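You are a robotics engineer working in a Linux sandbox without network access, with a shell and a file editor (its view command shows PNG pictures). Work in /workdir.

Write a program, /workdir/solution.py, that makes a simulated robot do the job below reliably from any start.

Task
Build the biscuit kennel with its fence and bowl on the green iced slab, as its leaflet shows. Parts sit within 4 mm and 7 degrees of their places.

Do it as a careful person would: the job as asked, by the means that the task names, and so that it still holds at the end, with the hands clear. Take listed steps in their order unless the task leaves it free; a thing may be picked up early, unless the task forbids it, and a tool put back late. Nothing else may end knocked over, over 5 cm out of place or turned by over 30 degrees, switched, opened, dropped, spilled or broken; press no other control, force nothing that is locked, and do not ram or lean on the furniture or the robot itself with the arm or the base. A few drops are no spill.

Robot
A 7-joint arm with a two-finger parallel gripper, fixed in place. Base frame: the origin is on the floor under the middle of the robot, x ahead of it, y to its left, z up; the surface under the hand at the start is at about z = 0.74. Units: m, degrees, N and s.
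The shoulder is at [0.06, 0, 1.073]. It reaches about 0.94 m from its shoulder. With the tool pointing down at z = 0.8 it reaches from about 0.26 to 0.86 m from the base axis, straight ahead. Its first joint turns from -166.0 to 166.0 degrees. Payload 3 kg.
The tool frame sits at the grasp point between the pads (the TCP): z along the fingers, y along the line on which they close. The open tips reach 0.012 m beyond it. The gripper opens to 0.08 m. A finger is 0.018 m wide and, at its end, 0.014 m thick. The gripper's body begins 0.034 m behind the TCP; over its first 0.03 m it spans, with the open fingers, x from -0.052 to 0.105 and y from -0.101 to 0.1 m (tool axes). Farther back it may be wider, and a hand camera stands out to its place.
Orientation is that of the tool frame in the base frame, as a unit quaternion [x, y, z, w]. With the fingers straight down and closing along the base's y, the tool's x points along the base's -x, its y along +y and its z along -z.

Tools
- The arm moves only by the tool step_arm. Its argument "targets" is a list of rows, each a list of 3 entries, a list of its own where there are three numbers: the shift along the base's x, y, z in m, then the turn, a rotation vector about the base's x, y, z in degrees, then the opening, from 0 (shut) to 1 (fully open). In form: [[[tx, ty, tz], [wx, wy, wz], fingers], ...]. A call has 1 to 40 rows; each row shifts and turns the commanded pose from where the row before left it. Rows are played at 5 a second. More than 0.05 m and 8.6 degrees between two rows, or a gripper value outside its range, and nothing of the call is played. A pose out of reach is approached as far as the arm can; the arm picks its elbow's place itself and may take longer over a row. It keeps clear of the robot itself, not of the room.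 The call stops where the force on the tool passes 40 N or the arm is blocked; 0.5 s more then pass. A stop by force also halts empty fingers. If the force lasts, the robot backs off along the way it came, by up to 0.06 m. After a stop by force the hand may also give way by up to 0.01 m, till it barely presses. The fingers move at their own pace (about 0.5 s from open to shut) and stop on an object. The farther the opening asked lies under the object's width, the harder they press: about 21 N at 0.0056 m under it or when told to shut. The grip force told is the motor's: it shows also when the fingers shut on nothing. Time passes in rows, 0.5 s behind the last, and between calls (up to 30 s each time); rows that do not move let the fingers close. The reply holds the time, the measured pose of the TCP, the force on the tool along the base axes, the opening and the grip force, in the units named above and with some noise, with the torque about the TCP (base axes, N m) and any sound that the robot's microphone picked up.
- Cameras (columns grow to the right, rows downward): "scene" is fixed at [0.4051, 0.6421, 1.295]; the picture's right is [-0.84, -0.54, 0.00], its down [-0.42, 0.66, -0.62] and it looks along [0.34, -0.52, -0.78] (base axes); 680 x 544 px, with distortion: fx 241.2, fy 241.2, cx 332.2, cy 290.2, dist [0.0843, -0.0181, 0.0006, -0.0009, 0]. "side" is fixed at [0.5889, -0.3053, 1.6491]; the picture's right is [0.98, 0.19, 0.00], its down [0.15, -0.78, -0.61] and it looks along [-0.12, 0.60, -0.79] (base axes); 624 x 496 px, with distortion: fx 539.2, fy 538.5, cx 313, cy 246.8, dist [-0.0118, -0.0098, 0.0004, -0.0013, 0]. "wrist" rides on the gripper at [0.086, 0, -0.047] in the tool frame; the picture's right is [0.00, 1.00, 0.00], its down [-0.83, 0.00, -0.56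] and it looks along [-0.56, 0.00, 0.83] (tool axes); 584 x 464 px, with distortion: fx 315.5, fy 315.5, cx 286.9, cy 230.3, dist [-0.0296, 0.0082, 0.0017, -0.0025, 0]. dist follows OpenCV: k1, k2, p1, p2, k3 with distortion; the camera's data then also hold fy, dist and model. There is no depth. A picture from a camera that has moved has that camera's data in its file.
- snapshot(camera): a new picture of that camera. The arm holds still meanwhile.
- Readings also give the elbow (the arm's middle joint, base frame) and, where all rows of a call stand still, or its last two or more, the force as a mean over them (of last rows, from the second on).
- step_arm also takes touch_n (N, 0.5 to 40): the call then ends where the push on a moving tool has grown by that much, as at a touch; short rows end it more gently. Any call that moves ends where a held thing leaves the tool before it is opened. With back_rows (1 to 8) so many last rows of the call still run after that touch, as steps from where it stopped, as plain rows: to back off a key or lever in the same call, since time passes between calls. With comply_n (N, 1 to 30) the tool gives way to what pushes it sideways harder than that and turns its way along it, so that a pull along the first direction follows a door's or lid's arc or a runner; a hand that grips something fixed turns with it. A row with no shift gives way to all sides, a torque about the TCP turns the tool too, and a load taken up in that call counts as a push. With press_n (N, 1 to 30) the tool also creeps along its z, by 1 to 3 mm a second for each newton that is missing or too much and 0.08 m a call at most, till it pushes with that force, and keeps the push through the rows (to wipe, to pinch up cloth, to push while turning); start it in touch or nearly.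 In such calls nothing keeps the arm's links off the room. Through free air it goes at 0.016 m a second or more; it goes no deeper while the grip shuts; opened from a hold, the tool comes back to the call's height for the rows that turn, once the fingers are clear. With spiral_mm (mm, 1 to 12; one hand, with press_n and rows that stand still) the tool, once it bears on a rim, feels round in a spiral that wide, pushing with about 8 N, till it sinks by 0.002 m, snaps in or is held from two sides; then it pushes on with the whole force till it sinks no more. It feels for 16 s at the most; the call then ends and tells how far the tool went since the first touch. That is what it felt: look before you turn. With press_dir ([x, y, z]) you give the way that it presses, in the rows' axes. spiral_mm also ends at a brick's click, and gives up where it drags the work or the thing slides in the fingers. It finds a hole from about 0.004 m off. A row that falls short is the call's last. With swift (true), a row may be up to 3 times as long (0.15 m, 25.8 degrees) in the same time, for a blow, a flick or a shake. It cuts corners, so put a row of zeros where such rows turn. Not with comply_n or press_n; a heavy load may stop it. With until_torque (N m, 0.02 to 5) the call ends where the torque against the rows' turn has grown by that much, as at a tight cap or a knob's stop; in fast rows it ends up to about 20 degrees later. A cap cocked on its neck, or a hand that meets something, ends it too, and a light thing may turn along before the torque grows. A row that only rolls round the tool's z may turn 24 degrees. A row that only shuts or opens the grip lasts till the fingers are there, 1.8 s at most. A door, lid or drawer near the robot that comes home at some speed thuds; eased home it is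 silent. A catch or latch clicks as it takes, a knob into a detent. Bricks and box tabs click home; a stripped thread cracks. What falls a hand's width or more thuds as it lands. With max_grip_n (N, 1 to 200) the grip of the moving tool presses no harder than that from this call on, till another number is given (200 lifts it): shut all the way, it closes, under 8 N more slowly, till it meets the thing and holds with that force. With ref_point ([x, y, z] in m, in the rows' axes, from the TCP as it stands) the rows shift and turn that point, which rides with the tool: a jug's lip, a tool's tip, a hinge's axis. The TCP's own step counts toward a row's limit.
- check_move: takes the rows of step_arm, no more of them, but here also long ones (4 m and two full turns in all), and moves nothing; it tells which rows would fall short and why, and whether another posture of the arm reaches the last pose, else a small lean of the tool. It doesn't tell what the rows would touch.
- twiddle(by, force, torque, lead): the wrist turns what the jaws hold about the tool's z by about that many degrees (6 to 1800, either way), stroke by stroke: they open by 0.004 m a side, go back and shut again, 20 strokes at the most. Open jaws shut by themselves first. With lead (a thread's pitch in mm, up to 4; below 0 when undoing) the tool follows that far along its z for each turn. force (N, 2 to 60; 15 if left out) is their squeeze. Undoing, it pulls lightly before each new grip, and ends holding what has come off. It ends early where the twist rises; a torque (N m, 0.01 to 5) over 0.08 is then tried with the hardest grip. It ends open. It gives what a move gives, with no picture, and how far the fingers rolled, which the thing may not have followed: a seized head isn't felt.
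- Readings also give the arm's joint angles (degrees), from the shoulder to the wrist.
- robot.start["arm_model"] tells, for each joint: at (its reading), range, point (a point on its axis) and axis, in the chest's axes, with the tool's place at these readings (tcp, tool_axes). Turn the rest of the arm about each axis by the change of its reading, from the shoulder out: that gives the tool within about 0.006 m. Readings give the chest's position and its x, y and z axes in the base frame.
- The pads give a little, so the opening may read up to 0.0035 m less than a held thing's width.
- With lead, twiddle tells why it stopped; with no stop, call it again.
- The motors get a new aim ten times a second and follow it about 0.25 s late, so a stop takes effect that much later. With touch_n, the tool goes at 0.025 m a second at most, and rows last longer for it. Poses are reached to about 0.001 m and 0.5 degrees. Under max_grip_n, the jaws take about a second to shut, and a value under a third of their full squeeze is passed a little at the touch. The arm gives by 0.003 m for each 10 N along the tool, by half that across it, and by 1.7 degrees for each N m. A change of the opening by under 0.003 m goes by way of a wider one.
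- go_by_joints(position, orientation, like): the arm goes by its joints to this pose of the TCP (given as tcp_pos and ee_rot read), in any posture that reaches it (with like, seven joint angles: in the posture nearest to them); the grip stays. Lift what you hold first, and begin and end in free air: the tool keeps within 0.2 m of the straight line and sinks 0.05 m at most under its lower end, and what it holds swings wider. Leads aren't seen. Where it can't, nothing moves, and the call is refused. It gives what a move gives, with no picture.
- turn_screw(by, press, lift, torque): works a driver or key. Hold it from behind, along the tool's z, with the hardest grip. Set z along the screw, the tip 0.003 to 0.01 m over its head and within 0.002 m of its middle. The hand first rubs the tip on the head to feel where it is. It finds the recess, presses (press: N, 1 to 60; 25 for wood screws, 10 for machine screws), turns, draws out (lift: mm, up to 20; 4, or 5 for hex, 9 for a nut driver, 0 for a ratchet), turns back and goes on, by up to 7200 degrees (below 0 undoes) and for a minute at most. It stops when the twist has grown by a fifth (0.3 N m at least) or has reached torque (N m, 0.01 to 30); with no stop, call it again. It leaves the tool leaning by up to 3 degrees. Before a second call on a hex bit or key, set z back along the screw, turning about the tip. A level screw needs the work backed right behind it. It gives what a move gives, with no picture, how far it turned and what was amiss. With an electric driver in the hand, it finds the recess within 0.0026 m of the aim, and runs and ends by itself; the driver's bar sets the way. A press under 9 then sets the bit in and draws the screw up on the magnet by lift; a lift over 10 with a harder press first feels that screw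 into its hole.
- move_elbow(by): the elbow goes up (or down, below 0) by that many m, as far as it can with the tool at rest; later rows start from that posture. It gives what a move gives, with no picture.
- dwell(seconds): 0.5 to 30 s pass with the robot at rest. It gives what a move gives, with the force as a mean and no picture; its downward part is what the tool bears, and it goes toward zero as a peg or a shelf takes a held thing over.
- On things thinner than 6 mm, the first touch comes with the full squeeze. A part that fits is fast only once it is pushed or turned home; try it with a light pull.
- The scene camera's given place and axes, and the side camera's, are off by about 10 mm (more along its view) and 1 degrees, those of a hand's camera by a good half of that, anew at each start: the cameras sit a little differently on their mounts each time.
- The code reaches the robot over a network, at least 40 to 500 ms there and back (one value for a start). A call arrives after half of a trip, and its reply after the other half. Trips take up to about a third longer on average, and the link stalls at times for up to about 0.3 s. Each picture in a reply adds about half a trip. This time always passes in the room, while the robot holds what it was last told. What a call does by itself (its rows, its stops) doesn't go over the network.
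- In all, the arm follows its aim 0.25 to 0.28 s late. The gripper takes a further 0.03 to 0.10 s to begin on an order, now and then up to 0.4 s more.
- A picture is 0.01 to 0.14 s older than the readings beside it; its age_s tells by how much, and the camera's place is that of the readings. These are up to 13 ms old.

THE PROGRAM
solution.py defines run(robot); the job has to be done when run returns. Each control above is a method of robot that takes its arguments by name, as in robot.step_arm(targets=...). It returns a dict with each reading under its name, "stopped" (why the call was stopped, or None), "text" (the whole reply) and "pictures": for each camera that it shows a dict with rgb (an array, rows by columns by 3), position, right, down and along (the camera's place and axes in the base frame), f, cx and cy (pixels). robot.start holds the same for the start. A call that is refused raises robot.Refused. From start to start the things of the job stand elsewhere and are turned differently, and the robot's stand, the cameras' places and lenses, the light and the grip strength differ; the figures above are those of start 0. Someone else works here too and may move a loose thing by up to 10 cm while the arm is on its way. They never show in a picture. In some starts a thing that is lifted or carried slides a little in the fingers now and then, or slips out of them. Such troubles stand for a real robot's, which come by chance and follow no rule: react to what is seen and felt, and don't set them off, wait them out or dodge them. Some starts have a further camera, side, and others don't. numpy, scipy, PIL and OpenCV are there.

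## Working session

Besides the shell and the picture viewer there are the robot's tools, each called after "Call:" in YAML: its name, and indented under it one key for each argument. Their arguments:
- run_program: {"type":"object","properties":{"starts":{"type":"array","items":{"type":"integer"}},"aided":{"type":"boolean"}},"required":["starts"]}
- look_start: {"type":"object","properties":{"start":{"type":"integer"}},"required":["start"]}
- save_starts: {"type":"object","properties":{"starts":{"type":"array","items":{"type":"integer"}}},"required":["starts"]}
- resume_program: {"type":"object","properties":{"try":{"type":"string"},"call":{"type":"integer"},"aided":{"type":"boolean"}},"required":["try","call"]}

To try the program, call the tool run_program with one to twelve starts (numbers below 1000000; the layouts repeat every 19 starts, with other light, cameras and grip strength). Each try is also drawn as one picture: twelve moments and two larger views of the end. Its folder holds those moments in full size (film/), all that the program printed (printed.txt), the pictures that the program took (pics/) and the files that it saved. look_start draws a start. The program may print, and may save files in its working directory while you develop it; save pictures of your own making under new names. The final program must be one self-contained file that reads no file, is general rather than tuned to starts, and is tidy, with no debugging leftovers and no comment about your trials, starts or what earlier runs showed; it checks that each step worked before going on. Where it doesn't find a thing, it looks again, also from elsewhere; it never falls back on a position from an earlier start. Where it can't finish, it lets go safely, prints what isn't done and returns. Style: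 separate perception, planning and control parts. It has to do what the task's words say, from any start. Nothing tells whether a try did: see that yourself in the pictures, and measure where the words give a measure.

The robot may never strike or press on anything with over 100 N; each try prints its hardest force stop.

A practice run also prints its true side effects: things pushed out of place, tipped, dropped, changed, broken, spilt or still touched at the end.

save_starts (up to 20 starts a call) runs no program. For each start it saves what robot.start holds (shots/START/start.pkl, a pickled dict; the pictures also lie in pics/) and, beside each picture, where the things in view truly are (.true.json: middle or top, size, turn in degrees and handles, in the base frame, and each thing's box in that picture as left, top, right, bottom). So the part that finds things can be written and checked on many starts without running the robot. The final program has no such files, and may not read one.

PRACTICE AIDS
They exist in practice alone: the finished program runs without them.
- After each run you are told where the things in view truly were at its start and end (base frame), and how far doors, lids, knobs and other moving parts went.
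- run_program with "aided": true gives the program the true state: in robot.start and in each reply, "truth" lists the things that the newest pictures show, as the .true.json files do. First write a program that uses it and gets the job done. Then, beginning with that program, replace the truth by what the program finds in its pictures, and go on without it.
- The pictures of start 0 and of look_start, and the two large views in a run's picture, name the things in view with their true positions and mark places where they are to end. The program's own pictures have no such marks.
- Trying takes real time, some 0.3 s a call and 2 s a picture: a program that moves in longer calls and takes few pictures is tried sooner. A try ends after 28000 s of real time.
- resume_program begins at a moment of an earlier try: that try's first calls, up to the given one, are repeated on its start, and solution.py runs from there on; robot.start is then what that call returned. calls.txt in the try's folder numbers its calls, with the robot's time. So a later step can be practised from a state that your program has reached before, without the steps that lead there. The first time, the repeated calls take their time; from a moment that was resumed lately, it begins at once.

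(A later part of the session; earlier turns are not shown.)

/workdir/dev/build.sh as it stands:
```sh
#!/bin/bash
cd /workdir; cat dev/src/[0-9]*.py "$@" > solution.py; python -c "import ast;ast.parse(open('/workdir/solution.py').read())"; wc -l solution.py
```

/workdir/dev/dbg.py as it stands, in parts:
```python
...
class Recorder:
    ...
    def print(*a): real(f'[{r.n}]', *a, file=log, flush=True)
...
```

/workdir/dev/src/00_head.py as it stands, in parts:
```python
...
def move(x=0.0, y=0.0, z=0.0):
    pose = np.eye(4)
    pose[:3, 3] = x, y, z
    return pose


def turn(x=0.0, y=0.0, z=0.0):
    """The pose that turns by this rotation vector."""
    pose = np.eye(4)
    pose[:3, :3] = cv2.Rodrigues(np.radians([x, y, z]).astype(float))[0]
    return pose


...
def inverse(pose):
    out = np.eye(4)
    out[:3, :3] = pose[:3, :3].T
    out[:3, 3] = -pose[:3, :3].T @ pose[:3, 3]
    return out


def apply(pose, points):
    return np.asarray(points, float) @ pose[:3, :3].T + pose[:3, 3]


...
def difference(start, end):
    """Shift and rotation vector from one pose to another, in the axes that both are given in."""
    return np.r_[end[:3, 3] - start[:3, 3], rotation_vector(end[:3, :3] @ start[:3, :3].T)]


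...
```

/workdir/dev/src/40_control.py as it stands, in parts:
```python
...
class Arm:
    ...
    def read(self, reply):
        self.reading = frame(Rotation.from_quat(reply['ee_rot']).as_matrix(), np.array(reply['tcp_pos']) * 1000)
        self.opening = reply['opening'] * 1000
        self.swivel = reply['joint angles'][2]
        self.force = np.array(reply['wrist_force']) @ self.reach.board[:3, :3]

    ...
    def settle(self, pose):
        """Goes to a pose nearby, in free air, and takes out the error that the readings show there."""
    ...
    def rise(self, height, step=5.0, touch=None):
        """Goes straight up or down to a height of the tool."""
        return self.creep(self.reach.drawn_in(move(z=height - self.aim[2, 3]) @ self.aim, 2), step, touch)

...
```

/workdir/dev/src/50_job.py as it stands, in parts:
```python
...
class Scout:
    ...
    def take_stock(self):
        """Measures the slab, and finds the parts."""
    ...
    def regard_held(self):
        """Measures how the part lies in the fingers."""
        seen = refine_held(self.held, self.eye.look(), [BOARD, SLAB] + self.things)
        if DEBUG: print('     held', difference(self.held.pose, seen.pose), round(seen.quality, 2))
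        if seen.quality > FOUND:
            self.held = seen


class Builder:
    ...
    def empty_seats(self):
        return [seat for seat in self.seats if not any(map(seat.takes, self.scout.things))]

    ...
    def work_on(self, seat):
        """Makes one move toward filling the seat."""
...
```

```bash
cd /workdir/dev/src; cat 40_control.py 50_job.py
```

```text
# ======================================================================================================================
# Control
# ======================================================================================================================

class Arm:
    """Moves the tool through poses in the board frame, and keeps track of the pose that the robot was last told."""

    def __init__(self, robot, reach):
        self.robot, self.reach = robot, reach
        self.read(robot.start)
        self.told, self.grip = self.reading, self.opening

    def read(self, reply):
        self.reading = frame(Rotation.from_quat(reply['ee_rot']).as_matrix(), np.array(reply['tcp_pos']) * 1000)
        self.opening = reply['opening'] * 1000
        self.swivel = reply['joint angles'][2]
        self.force = np.array(reply['wrist_force']) @ self.reach.board[:3, :3]

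    @property
    def pose(self):
        return inverse(self.reach.board) @ self.reading

    @property
    def aim(self):
        return inverse(self.reach.board) @ self.told

    def play(self, poses, touch=None):
        """Goes through the poses, one to a row.  With a touch force it stops at a touch, and tells if it did."""
        for first in range(0, len(poses), 40):
            start, rows = self.told, []
            for pose in poses[first:first + 40]:
                row = difference(self.told, self.reach.board @ pose).round(1)
                rows.append([(row[:3] / 1000).round(4).tolist(), row[3:].tolist(), float(np.clip(self.grip / 80, 0, 1))])
                self.told = frame(turn(*row[3:])[:3, :3] @ self.told[:3, :3], self.told[:3, 3] + row[:3])
            try:
                reply = self.robot.step_arm(targets=rows, **({'touch_n': touch} if touch else {}))
            except self.robot.Refused as refusal:
                self.told = start
                raise Trouble(f'a move was refused ({refusal})') from None
            self.read(reply)
            stop = reply['stopped'] or ''
            if touch and 'as was asked' in stop:
                self.told = self.reading
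                return True
            error = difference(self.told, self.reading)
            if stop or length(error[:3]) > 12 or length(error[3:]) > 6:
                self.told = self.reading
                raise Trouble(stop or 'the arm fell short')
        return False

    def creep(self, end, step, touch=None):
        """Goes straight to a pose at an even pace."""
        start, change = self.aim, difference(self.aim, end)
        count = int(np.ceil(max(length(change[:3]) / step, length(change[3:]) / 4, 1)))
        return self.play([frame(turn(*change[3:] * n / count)[:3, :3] @ start[:3, :3],
                                start[:3, 3] + change[:3] * n / count) for n in range(1, count + 1)], touch)

    def settle(self, pose):
        """Goes to a pose nearby, in free air, and takes out the error that the readings show there."""
        for _ in range(4):
            self.creep(pose, 3)
            error = difference(self.told, self.reading)
            self.told = frame(turn(*error[3:] / 2)[:3, :3] @ self.told[:3, :3], self.told[:3, 3] + error[:3] / 2)
            if length(error[:3]) < 0.7 and length(error[3:]) < 0.5:
                break

    def raise_elbow(self):
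        """Brings the elbow back to the top, where the planner takes it to be, once it has swung aside."""
        if abs(self.swivel) > 25:
            with suppress(self.robot.Refused):
                self.read(self.robot.move_elbow(by=0.2))

    def rise(self, height, step=5.0, touch=None):
        """Goes straight up or down to a height of the tool."""
        return self.creep(self.reach.drawn_in(move(z=height - self.aim[2, 3]) @ self.aim, 2), step, touch)

    def back_off(self):
        self.creep(self.reach.drawn_in(self.aim @ move(z=-30), 3), 5)

    def set_fingers(self, opening):
        self.grip = opening
        self.play([self.aim] * 2)


# ======================================================================================================================
# The job
# ======================================================================================================================

SURFACE = 740.0                     # rough height of the table in the base frame
# Looks, each as the point looked at, the heading and the lean of the tool, and its height.
SLAB_LOOKS = [((-40, 50), 135, 20, 150), ((-30, 55), 180, -12, 165), ((40, 55), 180, 18, 150),
              ((60, 45), 90, -18, 170), ((-20, 45), 45, 0, 150), ((30, 55), 0, 18, 150)]
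TABLE_LOOKS = [((330, 80), 10, 0, 165), ((320, 40), 75, -5, 165), ((300, -100), 50, -5, 160), ((190, -120), 0, -10, 150),
               ((50, -120), 0, -12, 150), ((-90, -120), 10, -12, 150), ((-230, -135), 15, -8, 160),
               ((-240, -10), 0, 0, 180), ((-230, 75), 20, 0, 190), ((-310, -120), 90, -5, 150),
               ((-280, 115), 180, 0, 185), ((-290, 20), 180, 0, 180), ((-300, -65), 180, -5, 170),
               ((-320, -150), 170, -8, 165), ((-150, -120), 170, -12, 150), ((0, -120), 170, -12, 150),
               ((150, -110), 150, -10, 150)]
# Shifts to try where a part does not go in: along the camera's line of sight, where it is least sure, and across it.
NUDGES = [(0, 0), (0, 0), (2, 0), (-2, 0), (0, 1.5), (0, -1.5), (4, 0), (-4, 0), (2.5, 2), (-2.5, -2), (2.5, -2),
          (-2.5, 2), (6, 0), (-6, 0), (0, 3), (0, -3)]
LOOKING_HEIGHT = 170
TRIES = 12                          # moves to spend on one seat


class Scout:
    """Takes the hand about to look, and keeps track of where the parts are."""

    def __init__(self, robot, arm, planner, kit):
        self.robot, self.arm, self.planner, self.kit = robot, arm, planner, kit
        self.reach, self.eye = arm.reach, Eye(robot, arm)
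        self.things = []
        self.held = None            # the thing in the fingers, with its pose in the tool frame
        self.unseen = 0             # how many parts the last search over the whole table did not find
        self.misses = 0             # how many close looks in a row have not found their part
        self.sweeps = itertools.cycle(((30, -15), (-25, 0), (12, 15), (-10, -10)))

    @property
    def missing(self):
        return len(self.kit) - len(self.things) - bool(self.held)

    def travel(self, tool):
        opening = max(self.arm.opening, self.arm.grip)
        self.arm.play(self.planner.route(self.arm.aim, tool, Obstacles(self.things), opening, self.held,
                                         22 if self.held else 36))

    def look_at(self, spot, heading, lean, height):
        target = np.r_[spot, ground(*spot)]
        self.travel(self.planner.viewpoint(target, heading, lean, height, Obstacles(self.things)))
        self.arm.raise_elbow()
        return self.eye.look()

    def find_slab(self):
        """Sets the board frame roughly, from the first pictures or else from a sweep over the table."""
        lawn = SURFACE - TABLE + LAWN
        for picture in self.robot.start['pictures'].values():
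            if (board := spot_slab(View(picture), lawn)) is not None:
                self.reach.board = board
                return
        for sweep in (0, 35, 70, -35, -70):
            place = apply(turn(z=sweep + bearing(self.robot.start['tcp_pos'])), (520, 0, SURFACE + 330))
            self.arm.play(self.planner.line(self.arm.aim, pointing(place, bearing(place))))
            for view in (self.eye.look(), View(self.robot.snapshot(camera='scene')['pictures']['scene'])):
                if (board := spot_slab(view, lawn)) is not None:
                    self.reach.board = board
                    return
        raise Trouble('the green slab is nowhere to be seen')

    def look_over_slab(self):
        """Measures the slab's place and the camera's mount, and returns the views that it took for that."""
        self.find_slab()
        for extra in (0, 30, 60):
            view = self.look_at(LAWN_MIDDLE, 90, 0, 260 + extra)
            if (board := spot_slab(view, self.reach.board[2, 3] + LAWN)) is not None:
                self.reach.board = board
            views = [self.look_at(spot, heading, lean, height + extra) for spot, heading, lean, height in SLAB_LOOKS]
            self.eye.balance(views)
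            if self.eye.calibrate(views) > 0.6:
                return views
        raise Trouble('the slab could not be measured')

    def look_over_table(self, sweep=0, extra=0):
        return [self.look_at(spot, np.clip(heading + sweep, -15, 195), lean, height + extra)
                for spot, heading, lean, height in TABLE_LOOKS]

    def look_around(self, spot):
        if self.arm.aim[2, 3] < LOOKING_HEIGHT:
            self.arm.rise(LOOKING_HEIGHT, 15)
        headings = sorted((0, 60, 120, 180), reverse=abs(wrap(split_turn(self.arm.aim)[0] - 180)) < 90)
        return [self.look_at(spot, heading, -10, LOOKING_HEIGHT) for heading in headings]

    def review(self, views):
        """Brings what is known about the parts into line with the views."""
        self.eye.follow_slab(views, self.things)
        self.things = Stocktaking(views, self.kit).take(self.things)
        self.unseen = min(self.unseen, self.missing)
        if DEBUG: print('   review', self.missing, [show(t) for t in self.things if t.quality < SURE])

    def take_stock(self):
        """Measures the slab, and finds the parts."""
        views = self.look_over_slab() + self.look_over_table()
        self.eye.calibrate(views)
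        self.review(views)
        if self.missing:
            self.review(views + self.look_over_table(*next(self.sweeps)))
        self.unseen = self.missing

    def search(self, *spots, everywhere=False):
        """Looks around the spots, and then all over the table if a part has gone missing."""
        views = [view for spot in spots for view in self.look_around(spot)]
        self.review(views)
        if self.missing > (0 if everywhere else self.unseen):
            self.review(views + self.look_over_table(*next(self.sweeps)) + self.look_around(KENNEL[:2, 3])
                        + self.look_around(BOWL_RING))
            self.unseen = self.missing

    def examine(self, thing, lookouts, spread):
        """Measures a thing from two poses.  The less a part has shown itself before, the less is asked of the views."""
        views, others, least = [], [BOARD, SLAB] + without(self.things, thing), FOUND / (1 + self.misses)
        self.misses += 1
        for tool, share in zip(lookouts, (0.5, 1)):
            self.arm.play(self.planner.line(self.arm.aim, tool))
            views.append(self.eye.look())
            seen = settled(refine(thing, views, others, spread))
            if DEBUG: print('     examine', show(seen), np.round(thing.off(seen.pose), 1))
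            if min(seen.quality, judge(seen, views[-1:], others, slack=1.2)) < share * least:
                raise Trouble(f'the {thing.kind.name} is not where it was')
        thing.pose, thing.quality, self.misses = seen.pose, seen.quality, 0

    def regard_held(self):
        """Measures how the part lies in the fingers."""
        seen = refine_held(self.held, self.eye.look(), [BOARD, SLAB] + self.things)
        if DEBUG: print('     held', difference(self.held.pose, seen.pose), round(seen.quality, 2))
        if seen.quality > FOUND:
            self.held = seen


class Builder:
    """Moves the parts to their seats one by one, and puts right what goes wrong on the way."""

    def __init__(self, robot):
        self.reach, self.seats = Reach(robot.start), leaflet()
        self.arm, self.planner = Arm(robot, self.reach), Planner(self.reach)
        self.scout = Scout(robot, self.arm, self.planner, [seat.kind for seat in self.seats])
        self.hold = None            # the last one that the fingers took

    def empty_seats(self):
        return [seat for seat in self.seats if not any(map(seat.takes, self.scout.things))]

    def carried(self):
        """The held part as it is in the room."""
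        return Thing(self.scout.held.kind, self.arm.pose @ self.scout.held.pose)

    def gripping(self):
        return abs(self.arm.opening - (self.hold.width - 1)) < 2.5 + self.hold.width / 25

    def check_grip(self):
        if not self.gripping():
            raise Trouble(f'the {self.scout.held.kind.name} does not sit in the fingers')

    # ---- Handling one part

    def approach(self, plan):
        """Looks closely at the part, and tells whether the plan still holds."""
        arm, thing = self.arm, plan.thing
        tool = thing.pose @ plan.pick
        lookouts = self.planner.lookouts(tool, plan.opening, Obstacles(self.scout.things))
        arm.grip = plan.opening
        self.scout.travel(lookouts[0])
        arm.raise_elbow()
        self.scout.examine(thing, lookouts, (4, 4, 2, 3, 3, 4))
        return not far_apart(tool, thing.pose @ plan.pick, 5, 8) and not (plan.seat and plan.seat.takes(thing))

    def grasp(self, plan):
        arm, thing = self.arm, plan.thing
        tool, self.hold = thing.pose @ plan.pick, plan.hold
        arm.settle(self.reach.drawn_in(tool @ move(z=-30), 3))
        if arm.creep(tool, 3, touch=4):
            if DEBUG: print('     touched', difference(tool, arm.pose))
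            if far_apart(tool, arm.pose, 2.5, 3):
                raise Trouble(f'the fingers touched something on their way to the {thing.kind.name}')
            arm.creep(arm.aim @ move(z=-0.5), 1)
        arm.set_fingers(0)
        if DEBUG: print('     gripped', arm.opening, arm.force, difference(tool, arm.pose))
        if not self.gripping():
            raise Trouble(f'the fingers have not closed on the {thing.kind.name}')
        self.scout.things.remove(thing)
        self.scout.held = Thing(thing.kind, inverse(arm.pose) @ tool @ inverse(plan.hold.pose))

    def lift(self):
        """Lifts the held part a little.  One that sticks is worked loose by twisting it, or else left where it is."""
        arm, start = self.arm, self.arm.aim
        for _ in range(3):
            if not arm.rise(start[2, 3] + 20, 3, touch=5):
                return
            angle = self.planner.wiggle(self.carried(), arm.aim, arm.opening, self.scout.things)
            if DEBUG: print('     stuck', angle, arm.force, difference(start, arm.pose))
            for way in (1, -1, -1, 1) * 2:
                stroke = move(z=float(arm.force[2] > -5)) @ turn(z=way * angle)
                arm.creep(about(self.carried().middle, stroke) @ arm.aim, 1)
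        arm.rise(start[2, 3], 1.5, touch=3)
        raise Trouble(f'the {self.let_go().kind.name} is stuck')

    def carry(self, place, places):
        """Brings the held part over a place, or over a better one if it has slid in the fingers.  Returns that."""
        scout = self.scout
        for _ in range(3):
            before = scout.held.pose
            scout.travel(self.reach.drawn_in(move(z=scout.held.kind.entry + 12) @ place @ inverse(before), 3))
            self.check_grip()
            scout.regard_held()
            if not far_apart(before, scout.held.pose, 4, 5):
                return place
            if (place := self.planner.place_for(scout.held, self.hold.width, places, scout.things)) is None:
                break
        raise Trouble(f'the {scout.held.kind.name} has slid too far in the fingers')

    def insert(self, place, drop):
        """Lowers the held part into its seat.  Where it meets something too early, it tries a little to the side."""
        arm, kind = self.arm, self.scout.held.kind
        height = kind.entry
        for number, nudge in enumerate(NUDGES):
            tool = place @ inverse(self.scout.held.pose)
            tool = move(*apply(turn(z=split_turn(tool)[0]), (*nudge, 0))) @ tool
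            arm.settle(move(z=height) @ tool)
            for touch in (3.5, 6, 6, 6):
                arm.rise(tool[2, 3] - (0 if drop else 4), 1.5, touch)
                self.check_grip()
                before, height = height, arm.pose[2, 3] - tool[2, 3]
                if DEBUG: print('     touch', nudge, round(height, 1), difference(tool, arm.pose))
                if height < 1.8:
                    return
                if height > before - 0.8:
                    break
            if number % 4 == 0:
                self.scout.regard_held()
                height = (apply(self.carried().pose, kind.corners) - apply(place, kind.corners))[:, 2].max()
                if height < 1.8:
                    return
            arm.rise(arm.aim[2, 3] + 3, 3)
            height += 3
        raise Trouble(f'the {kind.name} does not go in')

    def set_down(self, place):
        """Lowers the held part onto a free place until it touches."""
        tool = place @ inverse(self.scout.held.pose)
        self.arm.settle(move(z=14) @ tool)
        self.arm.rise(tool[2, 3] - 6, 1.5, touch=3)

    def let_go(self):
        """Opens the fingers and draws them back.  Returns the part, which is then among the things in the room."""
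        thing, self.scout.held = self.carried(), None
        self.scout.things.append(thing)
        self.arm.set_fingers(self.hold.opening(LEAVING_PLAY))
        self.arm.back_off()
        return thing

    def move_part(self, plan):
        """Carries out a transfer, and measures where the part has ended."""
        self.grasp(plan)
        self.lift()
        place, drop = self.carry(plan.place, plan.places), plan.seat.drop if plan.seat else 0
        if plan.seat:
            self.insert(place, drop)
        else:
            self.set_down(place)
        tool = self.arm.aim
        thing = self.let_go()
        thing.pose = move(z=-drop) @ place
        lookouts = self.planner.lookouts(tool, self.arm.grip, Obstacles(self.scout.things))
        self.scout.examine(thing, lookouts[::-1], (2, 2, 1, 2, 2, 2))
        if DEBUG and plan.seat: print('   seated', np.round(thing.off(plan.seat.pose), 1))
        if plan.seat and not plan.seat.takes(thing):
            raise Trouble(f'the {thing.kind.name} does not sit as it should')

    def free_hand(self):
        """Sets down what the fingers hold, at a free place if there is one, and draws them back."""
        arm, scout = self.arm, self.scout
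        if scout.held and arm.opening > 2:
            with suppress(Trouble):
                self.lift()
                for stand in scout.held.kind.stands:
                    places = self.planner.parking(self.carried(), stand, scout.things)
                    if (place := self.planner.place_for(scout.held, self.hold.width, places, scout.things)) is not None:
                        self.set_down(self.carry(place, places))
                        break
        if scout.held and arm.opening > 2:
            with suppress(Trouble):
                arm.rise(TABLE, 2, touch=2)
            self.let_go()
        else:
            scout.held = None
            if arm.grip == 0:
                arm.set_fingers(min(arm.opening + LEAVING_PLAY, 80))
            arm.back_off()

    # ---- The whole job

    def work_on(self, seat):
        """Makes one move toward filling the seat."""
        scout = self.scout
        if not spare_parts(seat, self.seats, scout.things):
            scout.search(seat.pose[:2, 3], everywhere=True)
            return
        plan = self.planner.next_transfer(seat, self.seats, scout.things)
        if plan is None:
            scout.search(*(part.middle[:2] for part in spare_parts(seat, self.seats, scout.things)))
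            return
        if DEBUG: print(f'{seat.name}: {plan.thing.kind.name} {"to seat" if plan.seat else "PARK " + show(Thing(seat.kind, plan.place))} cost {plan.cost:.1f} from {plan.thing.middle} w {plan.hold.width}', *(f'h {split_turn(T)[0]:.0f} lean {length(split_turn(T)[1]):.0f} post {np.round(self.reach.posture(T))}' for T in (plan.thing.pose @ plan.pick, plan.place @ plan.hold.pose)))
        if self.approach(plan):
            self.move_part(plan)

    def recover(self):
        """Frees the hand after a step has gone wrong, and looks at what has happened."""
        spots = [self.arm.pose[:2, 3]]
        self.free_hand()
        if length(self.arm.pose[:2, 3] - spots[0]) > 80:
            spots.insert(0, self.arm.pose[:2, 3])
        self.scout.search(*spots)

    def build(self):
        """Fills the seats in the leaflet's order, until a last look finds them all filled or one of them won't be."""
        self.scout.take_stock()
        tries, upset, inspected = Counter(), False, False
        while max(tries.values(), default=0) < TRIES:
            seat = next(iter(self.empty_seats()), None)
            tries[seat] += 1
            try:
                if upset:
                    self.recover()
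                elif seat:
                    self.work_on(seat)
                elif inspected:
                    return
                else:
                    self.scout.search(BOWL_RING, KENNEL[:2, 3])
                upset, inspected = False, not seat and not upset
            except Trouble as trouble:
                print(f'Setback: {trouble}.')
                upset = True

    def withdraw(self):
        """Leaves the hand empty and well over the work."""
        with suppress(Trouble):
            if self.scout.held or self.arm.grip == 0:
                self.free_hand()
        with suppress(Trouble):
            if self.scout.things:
                self.arm.rise(max(self.arm.aim[2, 3], 260), 15)


def run(robot):
    builder = Builder(robot)
    try:
        builder.build()
    except Trouble as trouble:
        print(f'Giving up: {trouble}.')
    finally:
        builder.withdraw()
    empty = [seat.name for seat in builder.empty_seats()]
    print(f'Not done: {", ".join(empty)}.' if empty else 'The kennel, its bowl and its fence are built.')
```

```bash
cd /workdir/dev; ls; sed -n 1,200p lib.py | head -120; grep -n "touch\|post" ../runs/013_start60/log.txt | sed -n 1,140p | cut -c1-150 | tail -90
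```

```text
a.png
b.png
ba.py
base.py
build.sh
cal_008_21.pkl
cal_008_23.pkl
cal_008_26.pkl
cal_008_27.pkl
cal_008_28.pkl
cal_008_29.pkl
cal_008_30.pkl
cal_008_31.pkl
cal_008_33.pkl
cal_008_35.pkl
cal_008_36.pkl
cal_008_37.pkl
cal_009_38.pkl
cal_010_39.pkl
cal_010_40.pkl
cal_010_42.pkl
cal_010_43.pkl
cal_010_45.pkl
cal_010_46.pkl
cal_010_48.pkl
cal_010_49.pkl
collect.py
dbg.py
dims.py
e1.py
e2.py
e3.py
e4.py
e5.py
e6.py
ed.py
eng.py
geo.py
he0.npy
held10.pkl
held9.pkl
lib.py
lint.py
mont.py
ov.py
q1.py
src
src_v1
t1.py
t10.py
t11.py
t12.py
t13.py
t14.py
t15.py
t16.py
t17.py
t18.py
t19.py
t2.py
t20.py
t21.py
t22.py
t23.py
t24.py
t25.py
t26.py
t27.py
t28.py
t29.py
t3.py
t30.py
t31.py
t32.py
t33.py
t34.py
t4.py
t5.py
t6.py
t7.py
t8.py
t9.py
import glob,pickle,time,sys
for f in sorted(glob.glob('/workdir/dev/src/[0-9]*.py')): exec(compile(open(f).read(),f,'exec'))
np.set_printoptions(suppress=True,precision=2,linewidth=200)
MG=frame(np.array([[0,-.8269,-.5624],[1,0,0],[0,-.5624,.8269]]),(85.8,0,-47.6))
def old(f,opening=80,white=(1.03,1,.95)):
    he=np.load('/workdir/dev/he0.npy'); F=move(529.2,319.7,749.1)@turn(z=-45)
    d=pickle.load(open(f,'rb')); v=View(d['pictures']['wrist'],d.get('opening',opening/1000)*1000,white)
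    v.camera=inverse(F)@v.given@twist(he); v.tool=inverse(F)@v.given@inverse(MG); return v
def V0(n): return old(f'/workdir/runs/002_start0/{n}.pkl' if n[0]=='v' else f'/workdir/runs/003_start0/{n}.pkl' if n[0]=='w' else f'/workdir/runs/007_start0/{n}.pkl')
def bgr(v,s=1): return cv2.resize((v.rgb[:,:,::-1].clip(0,1)*255).astype(np.uint8),None,fx=s,fy=s,interpolation=cv2.INTER_CUBIC)
def sheet(ims,nc,out='/workdir/dev/a.png'):
    ims=list(ims); h=max(i.shape[0] for i in ims); w=max(i.shape[1] for i in ims)
    ims=[np.pad(i,((0,h-i.shape[0]),(0,w-i.shape[1]),(0,0))) for i in ims]
    while len(ims)%nc: ims.append(np.zeros_like(ims[0]))
    cv2.imwrite(out,np.vstack([np.hstack(ims[i:i+nc]) for i in range(0,len(ims),nc)]))
PAL=dict(white=(110,110,110),lawn=(0,120,0),cocoa=(120,40,40),biscuit=(0,140,255),carob=(255,0,0),pink=(255,150,255),red=(0,0,255),mint=(255,255,0))
def classes(v):
    im=np.zeros(v.rgb.shape,np.uint8)
    for c,col in PAL.items(): im[v.shade(c,v.camera[2,3]*1.15 if v.camera is not None else 300)>127]=col
    im[(v.shade('cocoa')>127)&(v.shade('biscuit')>127)&(v.shade('carob')<128)]=(0,70,130)
    return im
def overlay(v,things,others=(),s=3,crop=True,reach=2):
    im=bgr(v,s); P=[]
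    for t in things:
        pose=inverse(v.camera)@t.pose; e=find_edges(v,t,pose,reach,[o for o in others if o is not t]); m=misfit(v,e,pose); p=v.project(apply(pose,e.points)); P.append(p)
        for q,w,r in zip(p,e.weights,m):
            cv2.circle(im,tuple(np.round(((q+.5)*s-.5)*16).astype(int)),int(16*max(1,s/2.5)),(0,255,255) if w>.1 and abs(r)<1.2 else (255,0,255) if w>.1 else (255,80,0),-1,cv2.LINE_AA,4)
    P=np.vstack(P) if P else np.zeros((0,2))
    if crop and len(P):
        a=np.maximum(P.min(0)-15,0).astype(int)*s; b=(P.max(0)+15).astype(int)*s; im=im[a[1]:b[1],a[0]:b[0]]
    return im[::-1,::-1]
def show(t): 
    z=t.pose[:3,2]; return f"{t.kind.name:13s} at {t.pose[:3,3].round(1)} yaw {bearing(t.pose[:3,0]):.1f} z {z.round(3)} q {t.quality:.2f}"
import json
ORG={}
def board_of(s):
    s%=19
    if s not in ORG:
        for c in ('scene','wrist'):
            g=[t for t in json.load(open(f'/workdir/shots/{s}/pics/000_{c}.true.json'))['things'] if t['name'].startswith('closed')]
            if g: break
        o=np.array(g[0]['centre'][:2])*1000-turn(z=-45)[:2,:2]@[-270,115]; o0=np.array([529.2,319.7]); o=o0+np.round((o-o0)/35.355)*35.355
        ORG[s]=move(o[0],o[1],749.1)@turn(z=-45)
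    return ORG[s]
NAMES={'closed':CLOSED_GABLE,'doorway':DOORWAY_GABLE,'wall':WALL,'roof':ROOF,'stick':STICK,'bowl':BOWL,'post':POST,'rail':RAIL}
def from_truth(truth,F):
    out=[]
    for t in truth:
        k=[v for n,v in NAMES.items() if n in t['name']]
        if not k: continue
        k=k[0]; p=apply(inverse(F),np.array(t['centre'])*1000); y=t['yaw']+45
        R=turn(z=y-90)@ON_SIDE if k is STICK else turn(z=y)
        th=Thing(k,move(*p)@R@move(*-k.middle)); th.tilt=t['tilt']; out.append(th)
    return out
def layout(s):
    th={}
    for f in glob.glob(f'/workdir/shots/{s}/pics/*.true.json'):
        for t in json.load(open(f))['things']: th[(t['name'],tuple(t['centre']))]=t
    return from_truth(th.values(),board_of(s))
def start_of(s): return pickle.load(open(f'/workdir/shots/{s}/start.pkl','rb'))
KINDS={k.name:k for k in NAMES.values()}
def records(run):
    out=[]
    with open(f'/workdir/runs/{run}/rec.pkl','rb') as f:
        while True:
            try: out.append(pickle.load(f))
            except EOFError: return out
def shots_of(rec): return [e for e in rec if e['call']=='snapshot' and 'wrist' in e['reply']['pictures']]
def view_of(e,cal=None):
    cal=cal or e
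    v=View(e['reply']['pictures']['wrist'],e['opening'],cal['white']); g=inverse(cal['board'])@v.given
    v.camera=g@cal['mount_error']; v.tool=g@inverse(MG); v.e=e; return v
class Stub: pass
def eye_for(board,s=0):
    arm=Stub(); arm.reach=Reach(start_of(s%19)); arm.reach.board=board; arm.opening=80
    eye=Eye(None,arm); eye.mounts=[MG]; return eye
S8=[21,23,26,27,28,29,30,31,33,35,36,37]
import os
def cal_views(s,run='008'):
    sh=[]
    for e in stream(f'{run}_start{s}'):
        if e['call']=='snapshot': sh.append(e)
        if len(sh)==(17 if run=='008' else 24): break
    vs=[view_of(e,sh[-1]) for e in sh]; f=f'/workdir/dev/cal_{run}_{s}.pkl'
    eye=eye_for(sh[-1]['board'],s); eye.mount_error=sh[-1]['mount_error']
    if os.path.exists(f): eye.arm.reach.board,eye.mount_error=pickle.load(open(f,'rb'))
    for v in vs: eye.locate(v)
    if not os.path.exists(f):
        eye.calibrate(vs); pickle.dump((eye.arm.reach.board,eye.mount_error),open(f,'wb'))
    th={}
    for e in sh:
        for t in e['reply']['truth']: th[(t['name'],tuple(t['centre']))]=t
    return vs,from_truth(th.values(),eye.arm.reach.board)
def compare(found,truth):
    out=''; used=set()
    for t in truth:
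        c=[f for f in found if f.kind is t.kind and length(f.middle-t.middle)<15]
        if not c: out+=f' MISS {t.kind.name}{t.middle.round()}'
        else:
            f=c[0]; used.add(f); d=length(f.middle-t.middle); a=abs(angle_between(f.pose[:3,2],t.pose[:3,2])); a=min(a,180-a)
            if d>2 or a>5 or f.quality<.6: out+=f' [{t.kind.name} d{d:.1f} a{a:.0f} q{f.quality:.2f}]'
    for f in found:
        if f not in used: out+=f' FALSE {f.kind.name}{f.middle.round()} q{f.quality:.2f}'
    return out
def stream(run):
    with open(f'/workdir/runs/{run}/rec.pkl','rb') as f:
        while True:
            try: yield pickle.load(f)
            except EOFError: return
def scene_of(e): return [BOARD,SLAB]+[Thing(KINDS[n],p) for n,p,_ in e['things']]
def truth_near(e,t):
    c=[x for x in from_truth(e['reply'].get('truth',[]),e['board']) if x.kind is t.kind]
    return min(c,key=lambda x:length(x.middle-t.middle)) if c else None
26:[113]      touch (0, 0) -0.8 [-0.2  1.3 -0.8  0.1  0.1 -0.1]
30:[119] left wall: side wall to seat cost 1.1 from [-270.  -109.9   30.3] w 8 h 180 lean 0 post [339.  18. -76.] h 90 lean 0 post [184.  36.  -6.]
35:[137]      touch (0, 0) -0.3 [ 0.6  1.1 -0.3  0.   0.   0.2]
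39:[143] left roof: roof to seat cost 3.6 from [215.2  85.1  12.3] w 18 h 105 lean 0 post [ 58.  49. -45.] h 105 lean 35 post [186.  46.  -9.]
44:[159]      touch (0, 0) -1.4 [-0.5 -0.4 -1.4  0.4  0.1  0.2]
48:[165] right roof: roof to seat cost 3.8 from [331.   61.1  12.1] w 18 h 10 lean 8 post [33. 48. 45.] h -0 lean 27 post [143.  57.  70.]
53:[180]      touch (0, 0) 0.1 [0.2 0.3 0.1 0.3 0.  0. ]
57:[186] ridge stick: ridge stick to seat cost 1.7 from [272.8 -25.4  13.5] w 12 h 0 lean 0 post [116.  39.  51.] h 90 lean 0 post [180.  43. -10.]
62:[203]      touch (0, 0) 1.0 [-1.   1.   1.  -0.3 -0.1 -0. ]
66:[209] bowl: bowl to seat cost 5.9 from [ 148.2 -135.1    9.6] w 32 h 135 lean 8 post [280.  19. -86.] h 180 lean 8 post [ 125.   43. -112.]
71:[224]      touch (0, 0) 3.4 [ 0.2  0.4  3.4  0.2 -0.2  0.1]
72:[225]      touch (0, 0) 0.2 [ 0.2  0.4  0.2  0.2 -0.2  0.1]
76:[231] post 1: post to seat cost 4.5 from [   3.3 -180.1   16.1] w 14 h 180 lean 8 post [ 374.   15. -118.] h 120 lean 8 post [244.  21. -52.]
77:[234]      examine post [   3.8 -180.1   -8.7] yaw -0.2 tilt 0.0 q 1.22 [0.5 0. ]
78:[236]      examine post [   3.9 -179.9   -8.5] yaw -0.2 tilt 0.0 q 1.28 [0.8 0. ]
81:[246]      touch (0, 0) -0.0 [ 0.7 -0.5 -0.  -0.1 -0.2 -0.4]
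82:[250]      examine post [ 32.6 -12.7  18.3] yaw 120.0 tilt 0.0 q 1.38 [0.7 0. ]
83:[252]      examine post [ 32.7 -12.8  18.4] yaw 120.0 tilt 0.0 q 1.37 [0.8 0. ]
85:[252] post 2: post to seat cost 3.1 from [  41.3 -190.2   16.2] w 14 h 90 lean 8 post [354.  21. -26.] h 135 lean 8 post [186.  37. -68.]
86:[255]      examine post [  40.5 -190.3   -8.4] yaw 0.1 tilt 0.0 q 1.21 [0.9 0. ]
87:[257]      examine post [  40.9 -189.9   -9.5] yaw 0.0 tilt 0.0 q 1.04 [0.8 0. ]
90:[270]      touch (0, 0) 8.4 [ 0.5  0.9  8.4  0.1 -0.2  0.3]
91:[271]      touch (0, 0) 7.7 [ 0.5  0.2  7.7  0.1 -0.2  0.3]
93:[278]      touch (0, 0) 9.2 [ 0.8  0.1  9.2  0.   0.1 -0.3]
94:[279]      touch (0, 0) 9.2 [0.4 1.1 9.2 0.  0.  0.1]
95:[283]      touch (2, 0) 9.6 [-0.2  0.2  9.6  0.   0.   0.1]
96:[284]      touch (2, 0) 9.3 [ 0.1 -0.1  9.3  0.2 -0.1 -0.1]
97:[288]      touch (-2, 0) 8.9 [ 0.3 -0.   8.9  0.2 -0.1  0.1]
98:[289]      touch (-2, 0) 8.6 [ 0.3 -0.   8.6  0.2 -0.1  0.1]
99:[293]      touch (0, 1.5) 9.6 [-0.1 -0.1  9.6  0.2 -0.1 -0.1]
100:[294]      touch (0, 1.5) 9.5 [-0.5  0.8  9.5  0.2 -0.1  0.1]
102:[299]      touch (0, -1.5) 7.9 [ 0.3 -0.8  7.9 -0.4  0.  -0.2]
103:[300]      touch (0, -1.5) 7.4 [-0.  -0.7  7.4 -0.4  0.  -0.2]
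104:[304]      touch (4, 0) 9.7 [-0.4 -0.1  9.7  0.4 -0.1  0.3]
105:[309]      touch (-4, 0) 8.6 [-1.1  1.1  8.6 -0.1  0.4 -0.2]
106:[310]      touch (-4, 0) 8.2 [-1.3  1.2  8.2  0.2  0.4 -0.2]
107:[316]      touch (2.5, 2) 9.4 [ 0.3 -0.5  9.4  0.1  0.4  0.3]
108:[317]      touch (2.5, 2) 8.0 [ 1.3 -0.2  8.  -0.1  0.2  0.1]
109:[318]      touch (2.5, 2) 8.4 [ 0.9 -0.   8.4 -0.1  0.2  0.1]
111:[323]      touch (-2.5, -2) 9.5 [-0.1  0.1  9.5 -0.2  0.3 -0. ]
112:[324]      touch (-2.5, -2) 7.7 [-1.7  0.5  7.7 -0.1  0.1  0.1]
113:[325]      touch (-2.5, -2) 7.2 [-2.   0.6  7.2 -0.2  0.3 -0. ]
114:[329]      touch (2.5, -2) 9.5 [ 0.   0.1  9.5  0.2 -0.2  0. ]
115:[333]      touch (-2.5, 2) 8.1 [ 0.1  1.7  8.1 -0.2  0.3  0.1]
116:[334]      touch (-2.5, 2) 7.9 [ 0.4  0.6  7.9  0.2  0.1 -0. ]
117:[337]      touch (6, 0) 9.7 [ 0.  -0.3  9.7 -0.3 -0.3 -0. ]
118:[338]      touch (6, 0) 9.7 [ 0.5 -1.1  9.7 -0.3 -0.3 -0. ]
120:[342]      touch (-6, 0) 9.8 [-0.5  1.3  9.8  0.1  0.2 -0. ]
121:[343]      touch (-6, 0) 9.5 [ 0.1  0.6  9.5  0.1  0.2 -0. ]
122:[347]      touch (0, 3) 8.4 [ 0.2  0.1  8.4 -0.3 -0.2 -0. ]
123:[348]      touch (0, 3) -1.3 [ 0.5 -0.4 -1.3 -0.2 -0.1 -0. ]
124:[352]      examine post [110.6 -15.1  18.2] yaw 135.0 tilt 0.0 q 1.39 [2.5 0. ]
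125:[354]      examine post [110.7 -15.2  18.3] yaw 135.0 tilt 0.0 q 1.44 [2.6 0. ]
127:[354] post 3: post to seat cost 3.8 from [-172.9   92.    24.6] w 14 h 10 lean 8 post [154.  35.  85.] h 135 lean 8 post [162.  33. -73.]
128:[357]      examine post [-173.1   92.3    0. ] yaw 70.2 tilt 0.0 q 0.80 [0.6 0. ]
129:[359]      examine post [-172.8   92.2    0.1] yaw 70.3 tilt 0.0 q 0.99 [0.6 0. ]
132:[370]      touch (0, 0) 9.1 [ 0.1 -0.1  9.1  0.1 -0.2  0.2]
133:[371]      touch (0, 0) 8.3 [ 0.1 -0.5  8.3  0.1 -0.2  0.2]
135:[375]      touch (0, 0) 8.9 [ 0.2  0.1  8.9 -0.1  0.3 -0.2]
136:[376]      touch (0, 0) 8.8 [ 0.3  0.8  8.8 -0.1  0.3 -0.2]
137:[380]      touch (2, 0) 9.7 [ 0.6  0.9  9.7  0.3 -0.   0.2]
138:[381]      touch (2, 0) 9.6 [ 0.6  0.9  9.6  0.3 -0.   0.2]
139:[385]      touch (-2, 0) 7.8 [-0.7 -0.2  7.8 -0.3 -0.  -0.3]
140:[386]      touch (-2, 0) 7.8 [-0.4  0.2  7.8 -0.4 -0.  -0.3]
141:[392]      touch (0, 1.5) 7.3 [ 0.  -0.1  7.3 -0.2 -0.4 -0.2]
142:[393]      touch (0, 1.5) -1.3 [-0.2 -0.7 -1.3  0.1 -0.6 -0.3]
143:[397]      examine post [111.2  34.1  18.1] yaw 135.0 tilt 0.0 q 1.24 [1.2 0. ]
144:[399]      examine post [111.4  33.7  18.2] yaw 135.0 tilt 0.0 q 1.11 [1.5 0. ]
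146:[399] post 4: post to seat cost 3.0 from [-161.7 -159.2   25. ] w 14 h 106 lean 8 post [371.  22. -13.] h 60 lean 8 post [51. 62.  8.]
147:[402]      examine post [-161.9 -159.2    0.2] yaw 0.6 tilt 0.0 q 0.62 [0.2 0. ]
148:[404]      examine post [-162.2 -159.8    0.6] yaw 0.5 tilt 0.0 q 0.87 [0.9 0. ]
151:[419]      touch (0, 0) 9.3 [ 0.7 -1.   9.3  0.2 -0.1 -0.1]
152:[420]      touch (0, 0) 8.7 [-0.2 -1.   8.7  0.2 -0.1 -0.1]
154:[426]      touch (0, 0) 10.1 [ 0.7  0.7 10.1 -0.3 -0.   0.1]
155:[427]      touch (0, 0) 8.7 [ 1.  -0.3  8.7 -0.3 -0.   0.1]
156:[428]      touch (0, 0) 8.6 [ 0.9 -0.2  8.6 -0.3 -0.   0.1]
157:[434]      touch (2, 0) 10.8 [ 0.8 -0.4 10.8  0.   0.3  0.1]
158:[435]      touch (2, 0) 10.5 [ 0.9 -0.  10.5  0.   0.3  0.1]
159:[441]      touch (-2, 0) 9.3 [-0.2  1.2  9.3 -0.   0.3 -0.4]
160:[442]      touch (-2, 0) 8.6 [ 0.3  1.3  8.6 -0.1  0.2 -0.4]
161:[447]      touch (0, 1.5) 9.2 [ 0.3 -0.8  9.2 -0.3 -0.   0.1]
162:[448]      touch (0, 1.5) 8.9 [ 0.6 -0.7  8.9 -0.3 -0.1  0.1]
164:[453]      touch (0, -1.5) -0.1 [-0.5 -0.9 -0.1  0.2 -0.1  0.1]
165:[457]      examine post [112.8 115.1  18.1] yaw 60.0 tilt 0.0 q 0.99 [0.8 0. ]
166:[459]      examine post [112.7 114.9  18.2] yaw 60.0 tilt 0.0 q 0.85 [0.8 0. ]
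168:[459] side rail: rail to seat cost 2.6 from [270.  -79.8  10.4] w 22 h -0 lean 0 post [158.  33.  48.] h 90 lean 0 post [118.  43. -23.]
173:[476]      touch (0, 0) 0.1 [-0.4 -0.7  0.1 -0.  -0.1 -0. ]
177:[482] front rail: rail to seat cost 1.9 from [ 269.6 -135.1   11.3] w 22 h -0 lean 0 post [198.  28.  45.] h 180 lean 0 post [ 214.   32. -113.]
182:[501]      touch (0, 0) 0.2 [-0.8  0.7  0.2 -0.1 -0.2 -0. ]
186:[526]    review 0 ['side wall [-9.5 59.8 18.2] yaw 89.7 tilt 0.0 q 0.66', 'post [112.2  34.5  18.3] yaw 0.1 tilt 0.0 q 0.54']
```

```bash
cd /workdir/dev; cat > x1.py <<'EOF'


class XB(RealBuilder):
    def raw(self, rows, **k):
        arm = self.arm
        t0 = arm.robot.clock
        r = arm.robot.step_arm(targets=[[(np.array(a) / 1000).tolist(), [0, 0, 0], 0] for a in rows], **k)
        arm.read(r); arm.told = arm.reading
        slab = [(np.round(np.array(t['centre']) * 1000, 1), t['yaw']) for t in r.get('truth', []) if 'slab' in t['name']]
        return r, round(arm.robot.clock - t0, 1), slab
    def insert(self, place, drop):
        arm, kind = self.arm, self.scout.held.kind
        tool = place @ inverse(self.scout.held.pose)
        rng = np.random.default_rng(arm.robot.n)
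        for method in 'ABCADABCAD':
            r, a = rng.choice((1.5, 2.5, 3.5)), rng.uniform(0, 360)
            off = apply(turn(z=a), (r, 0, 0))
            arm.settle(move(*off) @ move(z=15) @ tool)
            arm.rise(tool[2, 3] - 4, 1.5, 3)
            d0 = difference(tool, arm.pose)
            if d0[2] > 2:
                if method == 'A': res = self.raw([(0, 0, 0)] * 3, press_n=6, press_dir=[0, 0, -1], spiral_mm=5)
                if method == 'D': res = self.raw([(0, 0, 0)] * 3, press_n=3, press_dir=[0, 0, -1], spiral_mm=4)
                if method == 'B': res = self.raw([(0, 0, -1)] * 12, comply_n=1, touch_n=8)
                if method == 'C': res = self.raw([(0, 0, 0)] * 20, press_n=6, press_dir=[0, 0, -1], comply_n=1)
                print(method, 'off', off[:2], 'touch', d0, '->', difference(tool, arm.pose), 'F', arm.force, 'op', arm.opening, res[1:], '|', res[0]['stopped'])
                if method in 'AD': print('      ', [l for l in res[0]['text'].split('\n') if 'spiral' in l or 'sank' in l or 'felt' in l])
            else: print('in at once', off, d0)
            arm.rise(tool[2, 3] + 18, 1.5, 8)
            self.scout.regard_held()
            tool = place @ inverse(self.scout.held.pose)
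        RealBuilder.insert(self, place, drop)
    def build(self):
        self.scout.take_stock()
        self.seats = self.seats[7:12]
        for _ in range(4):
            self.work_on(self.empty_seats()[0])
RealBuilder_, RealBuilder = RealBuilder, None
EOF
python - <<'EOF'
s=open('/workdir/dev/x1.py').read()
s=s.replace("RealBuilder.insert","Base.insert").replace("class XB(RealBuilder)","Base = RealBuilder\nclass XB(Base)").replace("RealBuilder_, RealBuilder = RealBuilder, None","RealBuilder = XB\nLIMIT = 3000")
open('/workdir/dev/x1.py','w').write(s)
EOF
./build.sh dev/dbg.py dev/x1.py
```

```text
1903 solution.py
```

Call:
run_program:
  starts: [60]
  aided: true

```text
start 60: the program ran to its end; ended at 1060 s after 525 calls; force stops 0; side effects: none; picture: runs/014_start60/film.png
truly, at the start (base frame, m): closed biscuit gable middle [0.455, 0.556, 0.799], turned -45.0 degrees; biscuit doorway gable middle [0.402, 0.503, 0.799], turned -45.0 degrees; biscuit side wall middle [0.349, 0.45, 0.78], turned -45.0 degrees; biscuit side wall middle [0.296, 0.397, 0.78], turned -45.0 degrees; dark biscuit roof middle [0.776, 0.192, 0.761], turned -45.0 degrees; dark biscuit roof middle [0.841, 0.093, 0.761], turned 145.0 degrees; red striped ridge stick middle [0.737, 0.075, 0.763], turned 45.0 degrees; green striped fence post middle [0.507, 0.472, 0.774], turned 48.0 degrees; green striped fence post middle [0.439, 0.155, 0.765], turned 159.0 degrees; green striped fence post middle [0.459, 0.121, 0.765], turned -119.0 degrees; green striped fence post middle [0.337, 0.286, 0.774], turned 161.0 degrees; pink wafer rail middle [0.699, 0.037, 0.76], turned -45.0 degrees; pink wafer rail middle [0.66, -0.002, 0.76], turned -45.0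 degrees; little carob bowl middle [0.573, 0.084, 0.758], turned -98.0 degrees
truly, at the end (base frame, m): closed biscuit gable middle [0.455, 0.557, 0.799], turned -45.0 degrees; biscuit doorway gable middle [0.402, 0.504, 0.799], turned -45.0 degrees; biscuit side wall middle [0.349, 0.451, 0.78], turned -45.0 degrees; biscuit side wall middle [0.296, 0.397, 0.78], turned -45.0 degrees; dark biscuit roof middle [0.777, 0.192, 0.761], turned -45.0 degrees; dark biscuit roof middle [0.842, 0.093, 0.761], turned 145.0 degrees; red striped ridge stick middle [0.737, 0.075, 0.763], turned 45.0 degrees; green striped fence post middle [0.666, 0.227, 0.792], turned -38.0 degrees; green striped fence post middle [0.576, 0.254, 0.792], turned 126.0 degrees; green striped fence post middle [0.63, 0.196, 0.792], turned -136.0 degrees; green striped fence post middle [0.337, 0.286, 0.774], turned 161.0 degrees; pink wafer rail middle [0.699, 0.037, 0.76], turned -45.0 degrees; pink wafer rail middle [0.66, -0.002, 0.76], turned -45.0 degrees; little carob bowl middle [0.66, 0.289, 0.776], turned -84.0 degrees; iced lawn slab middle [0.605, 0.324, 0.763], turned -48.0 degrees; white baking board middle [0.564, 0.284, 0.751], turned -45.0 degrees
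```

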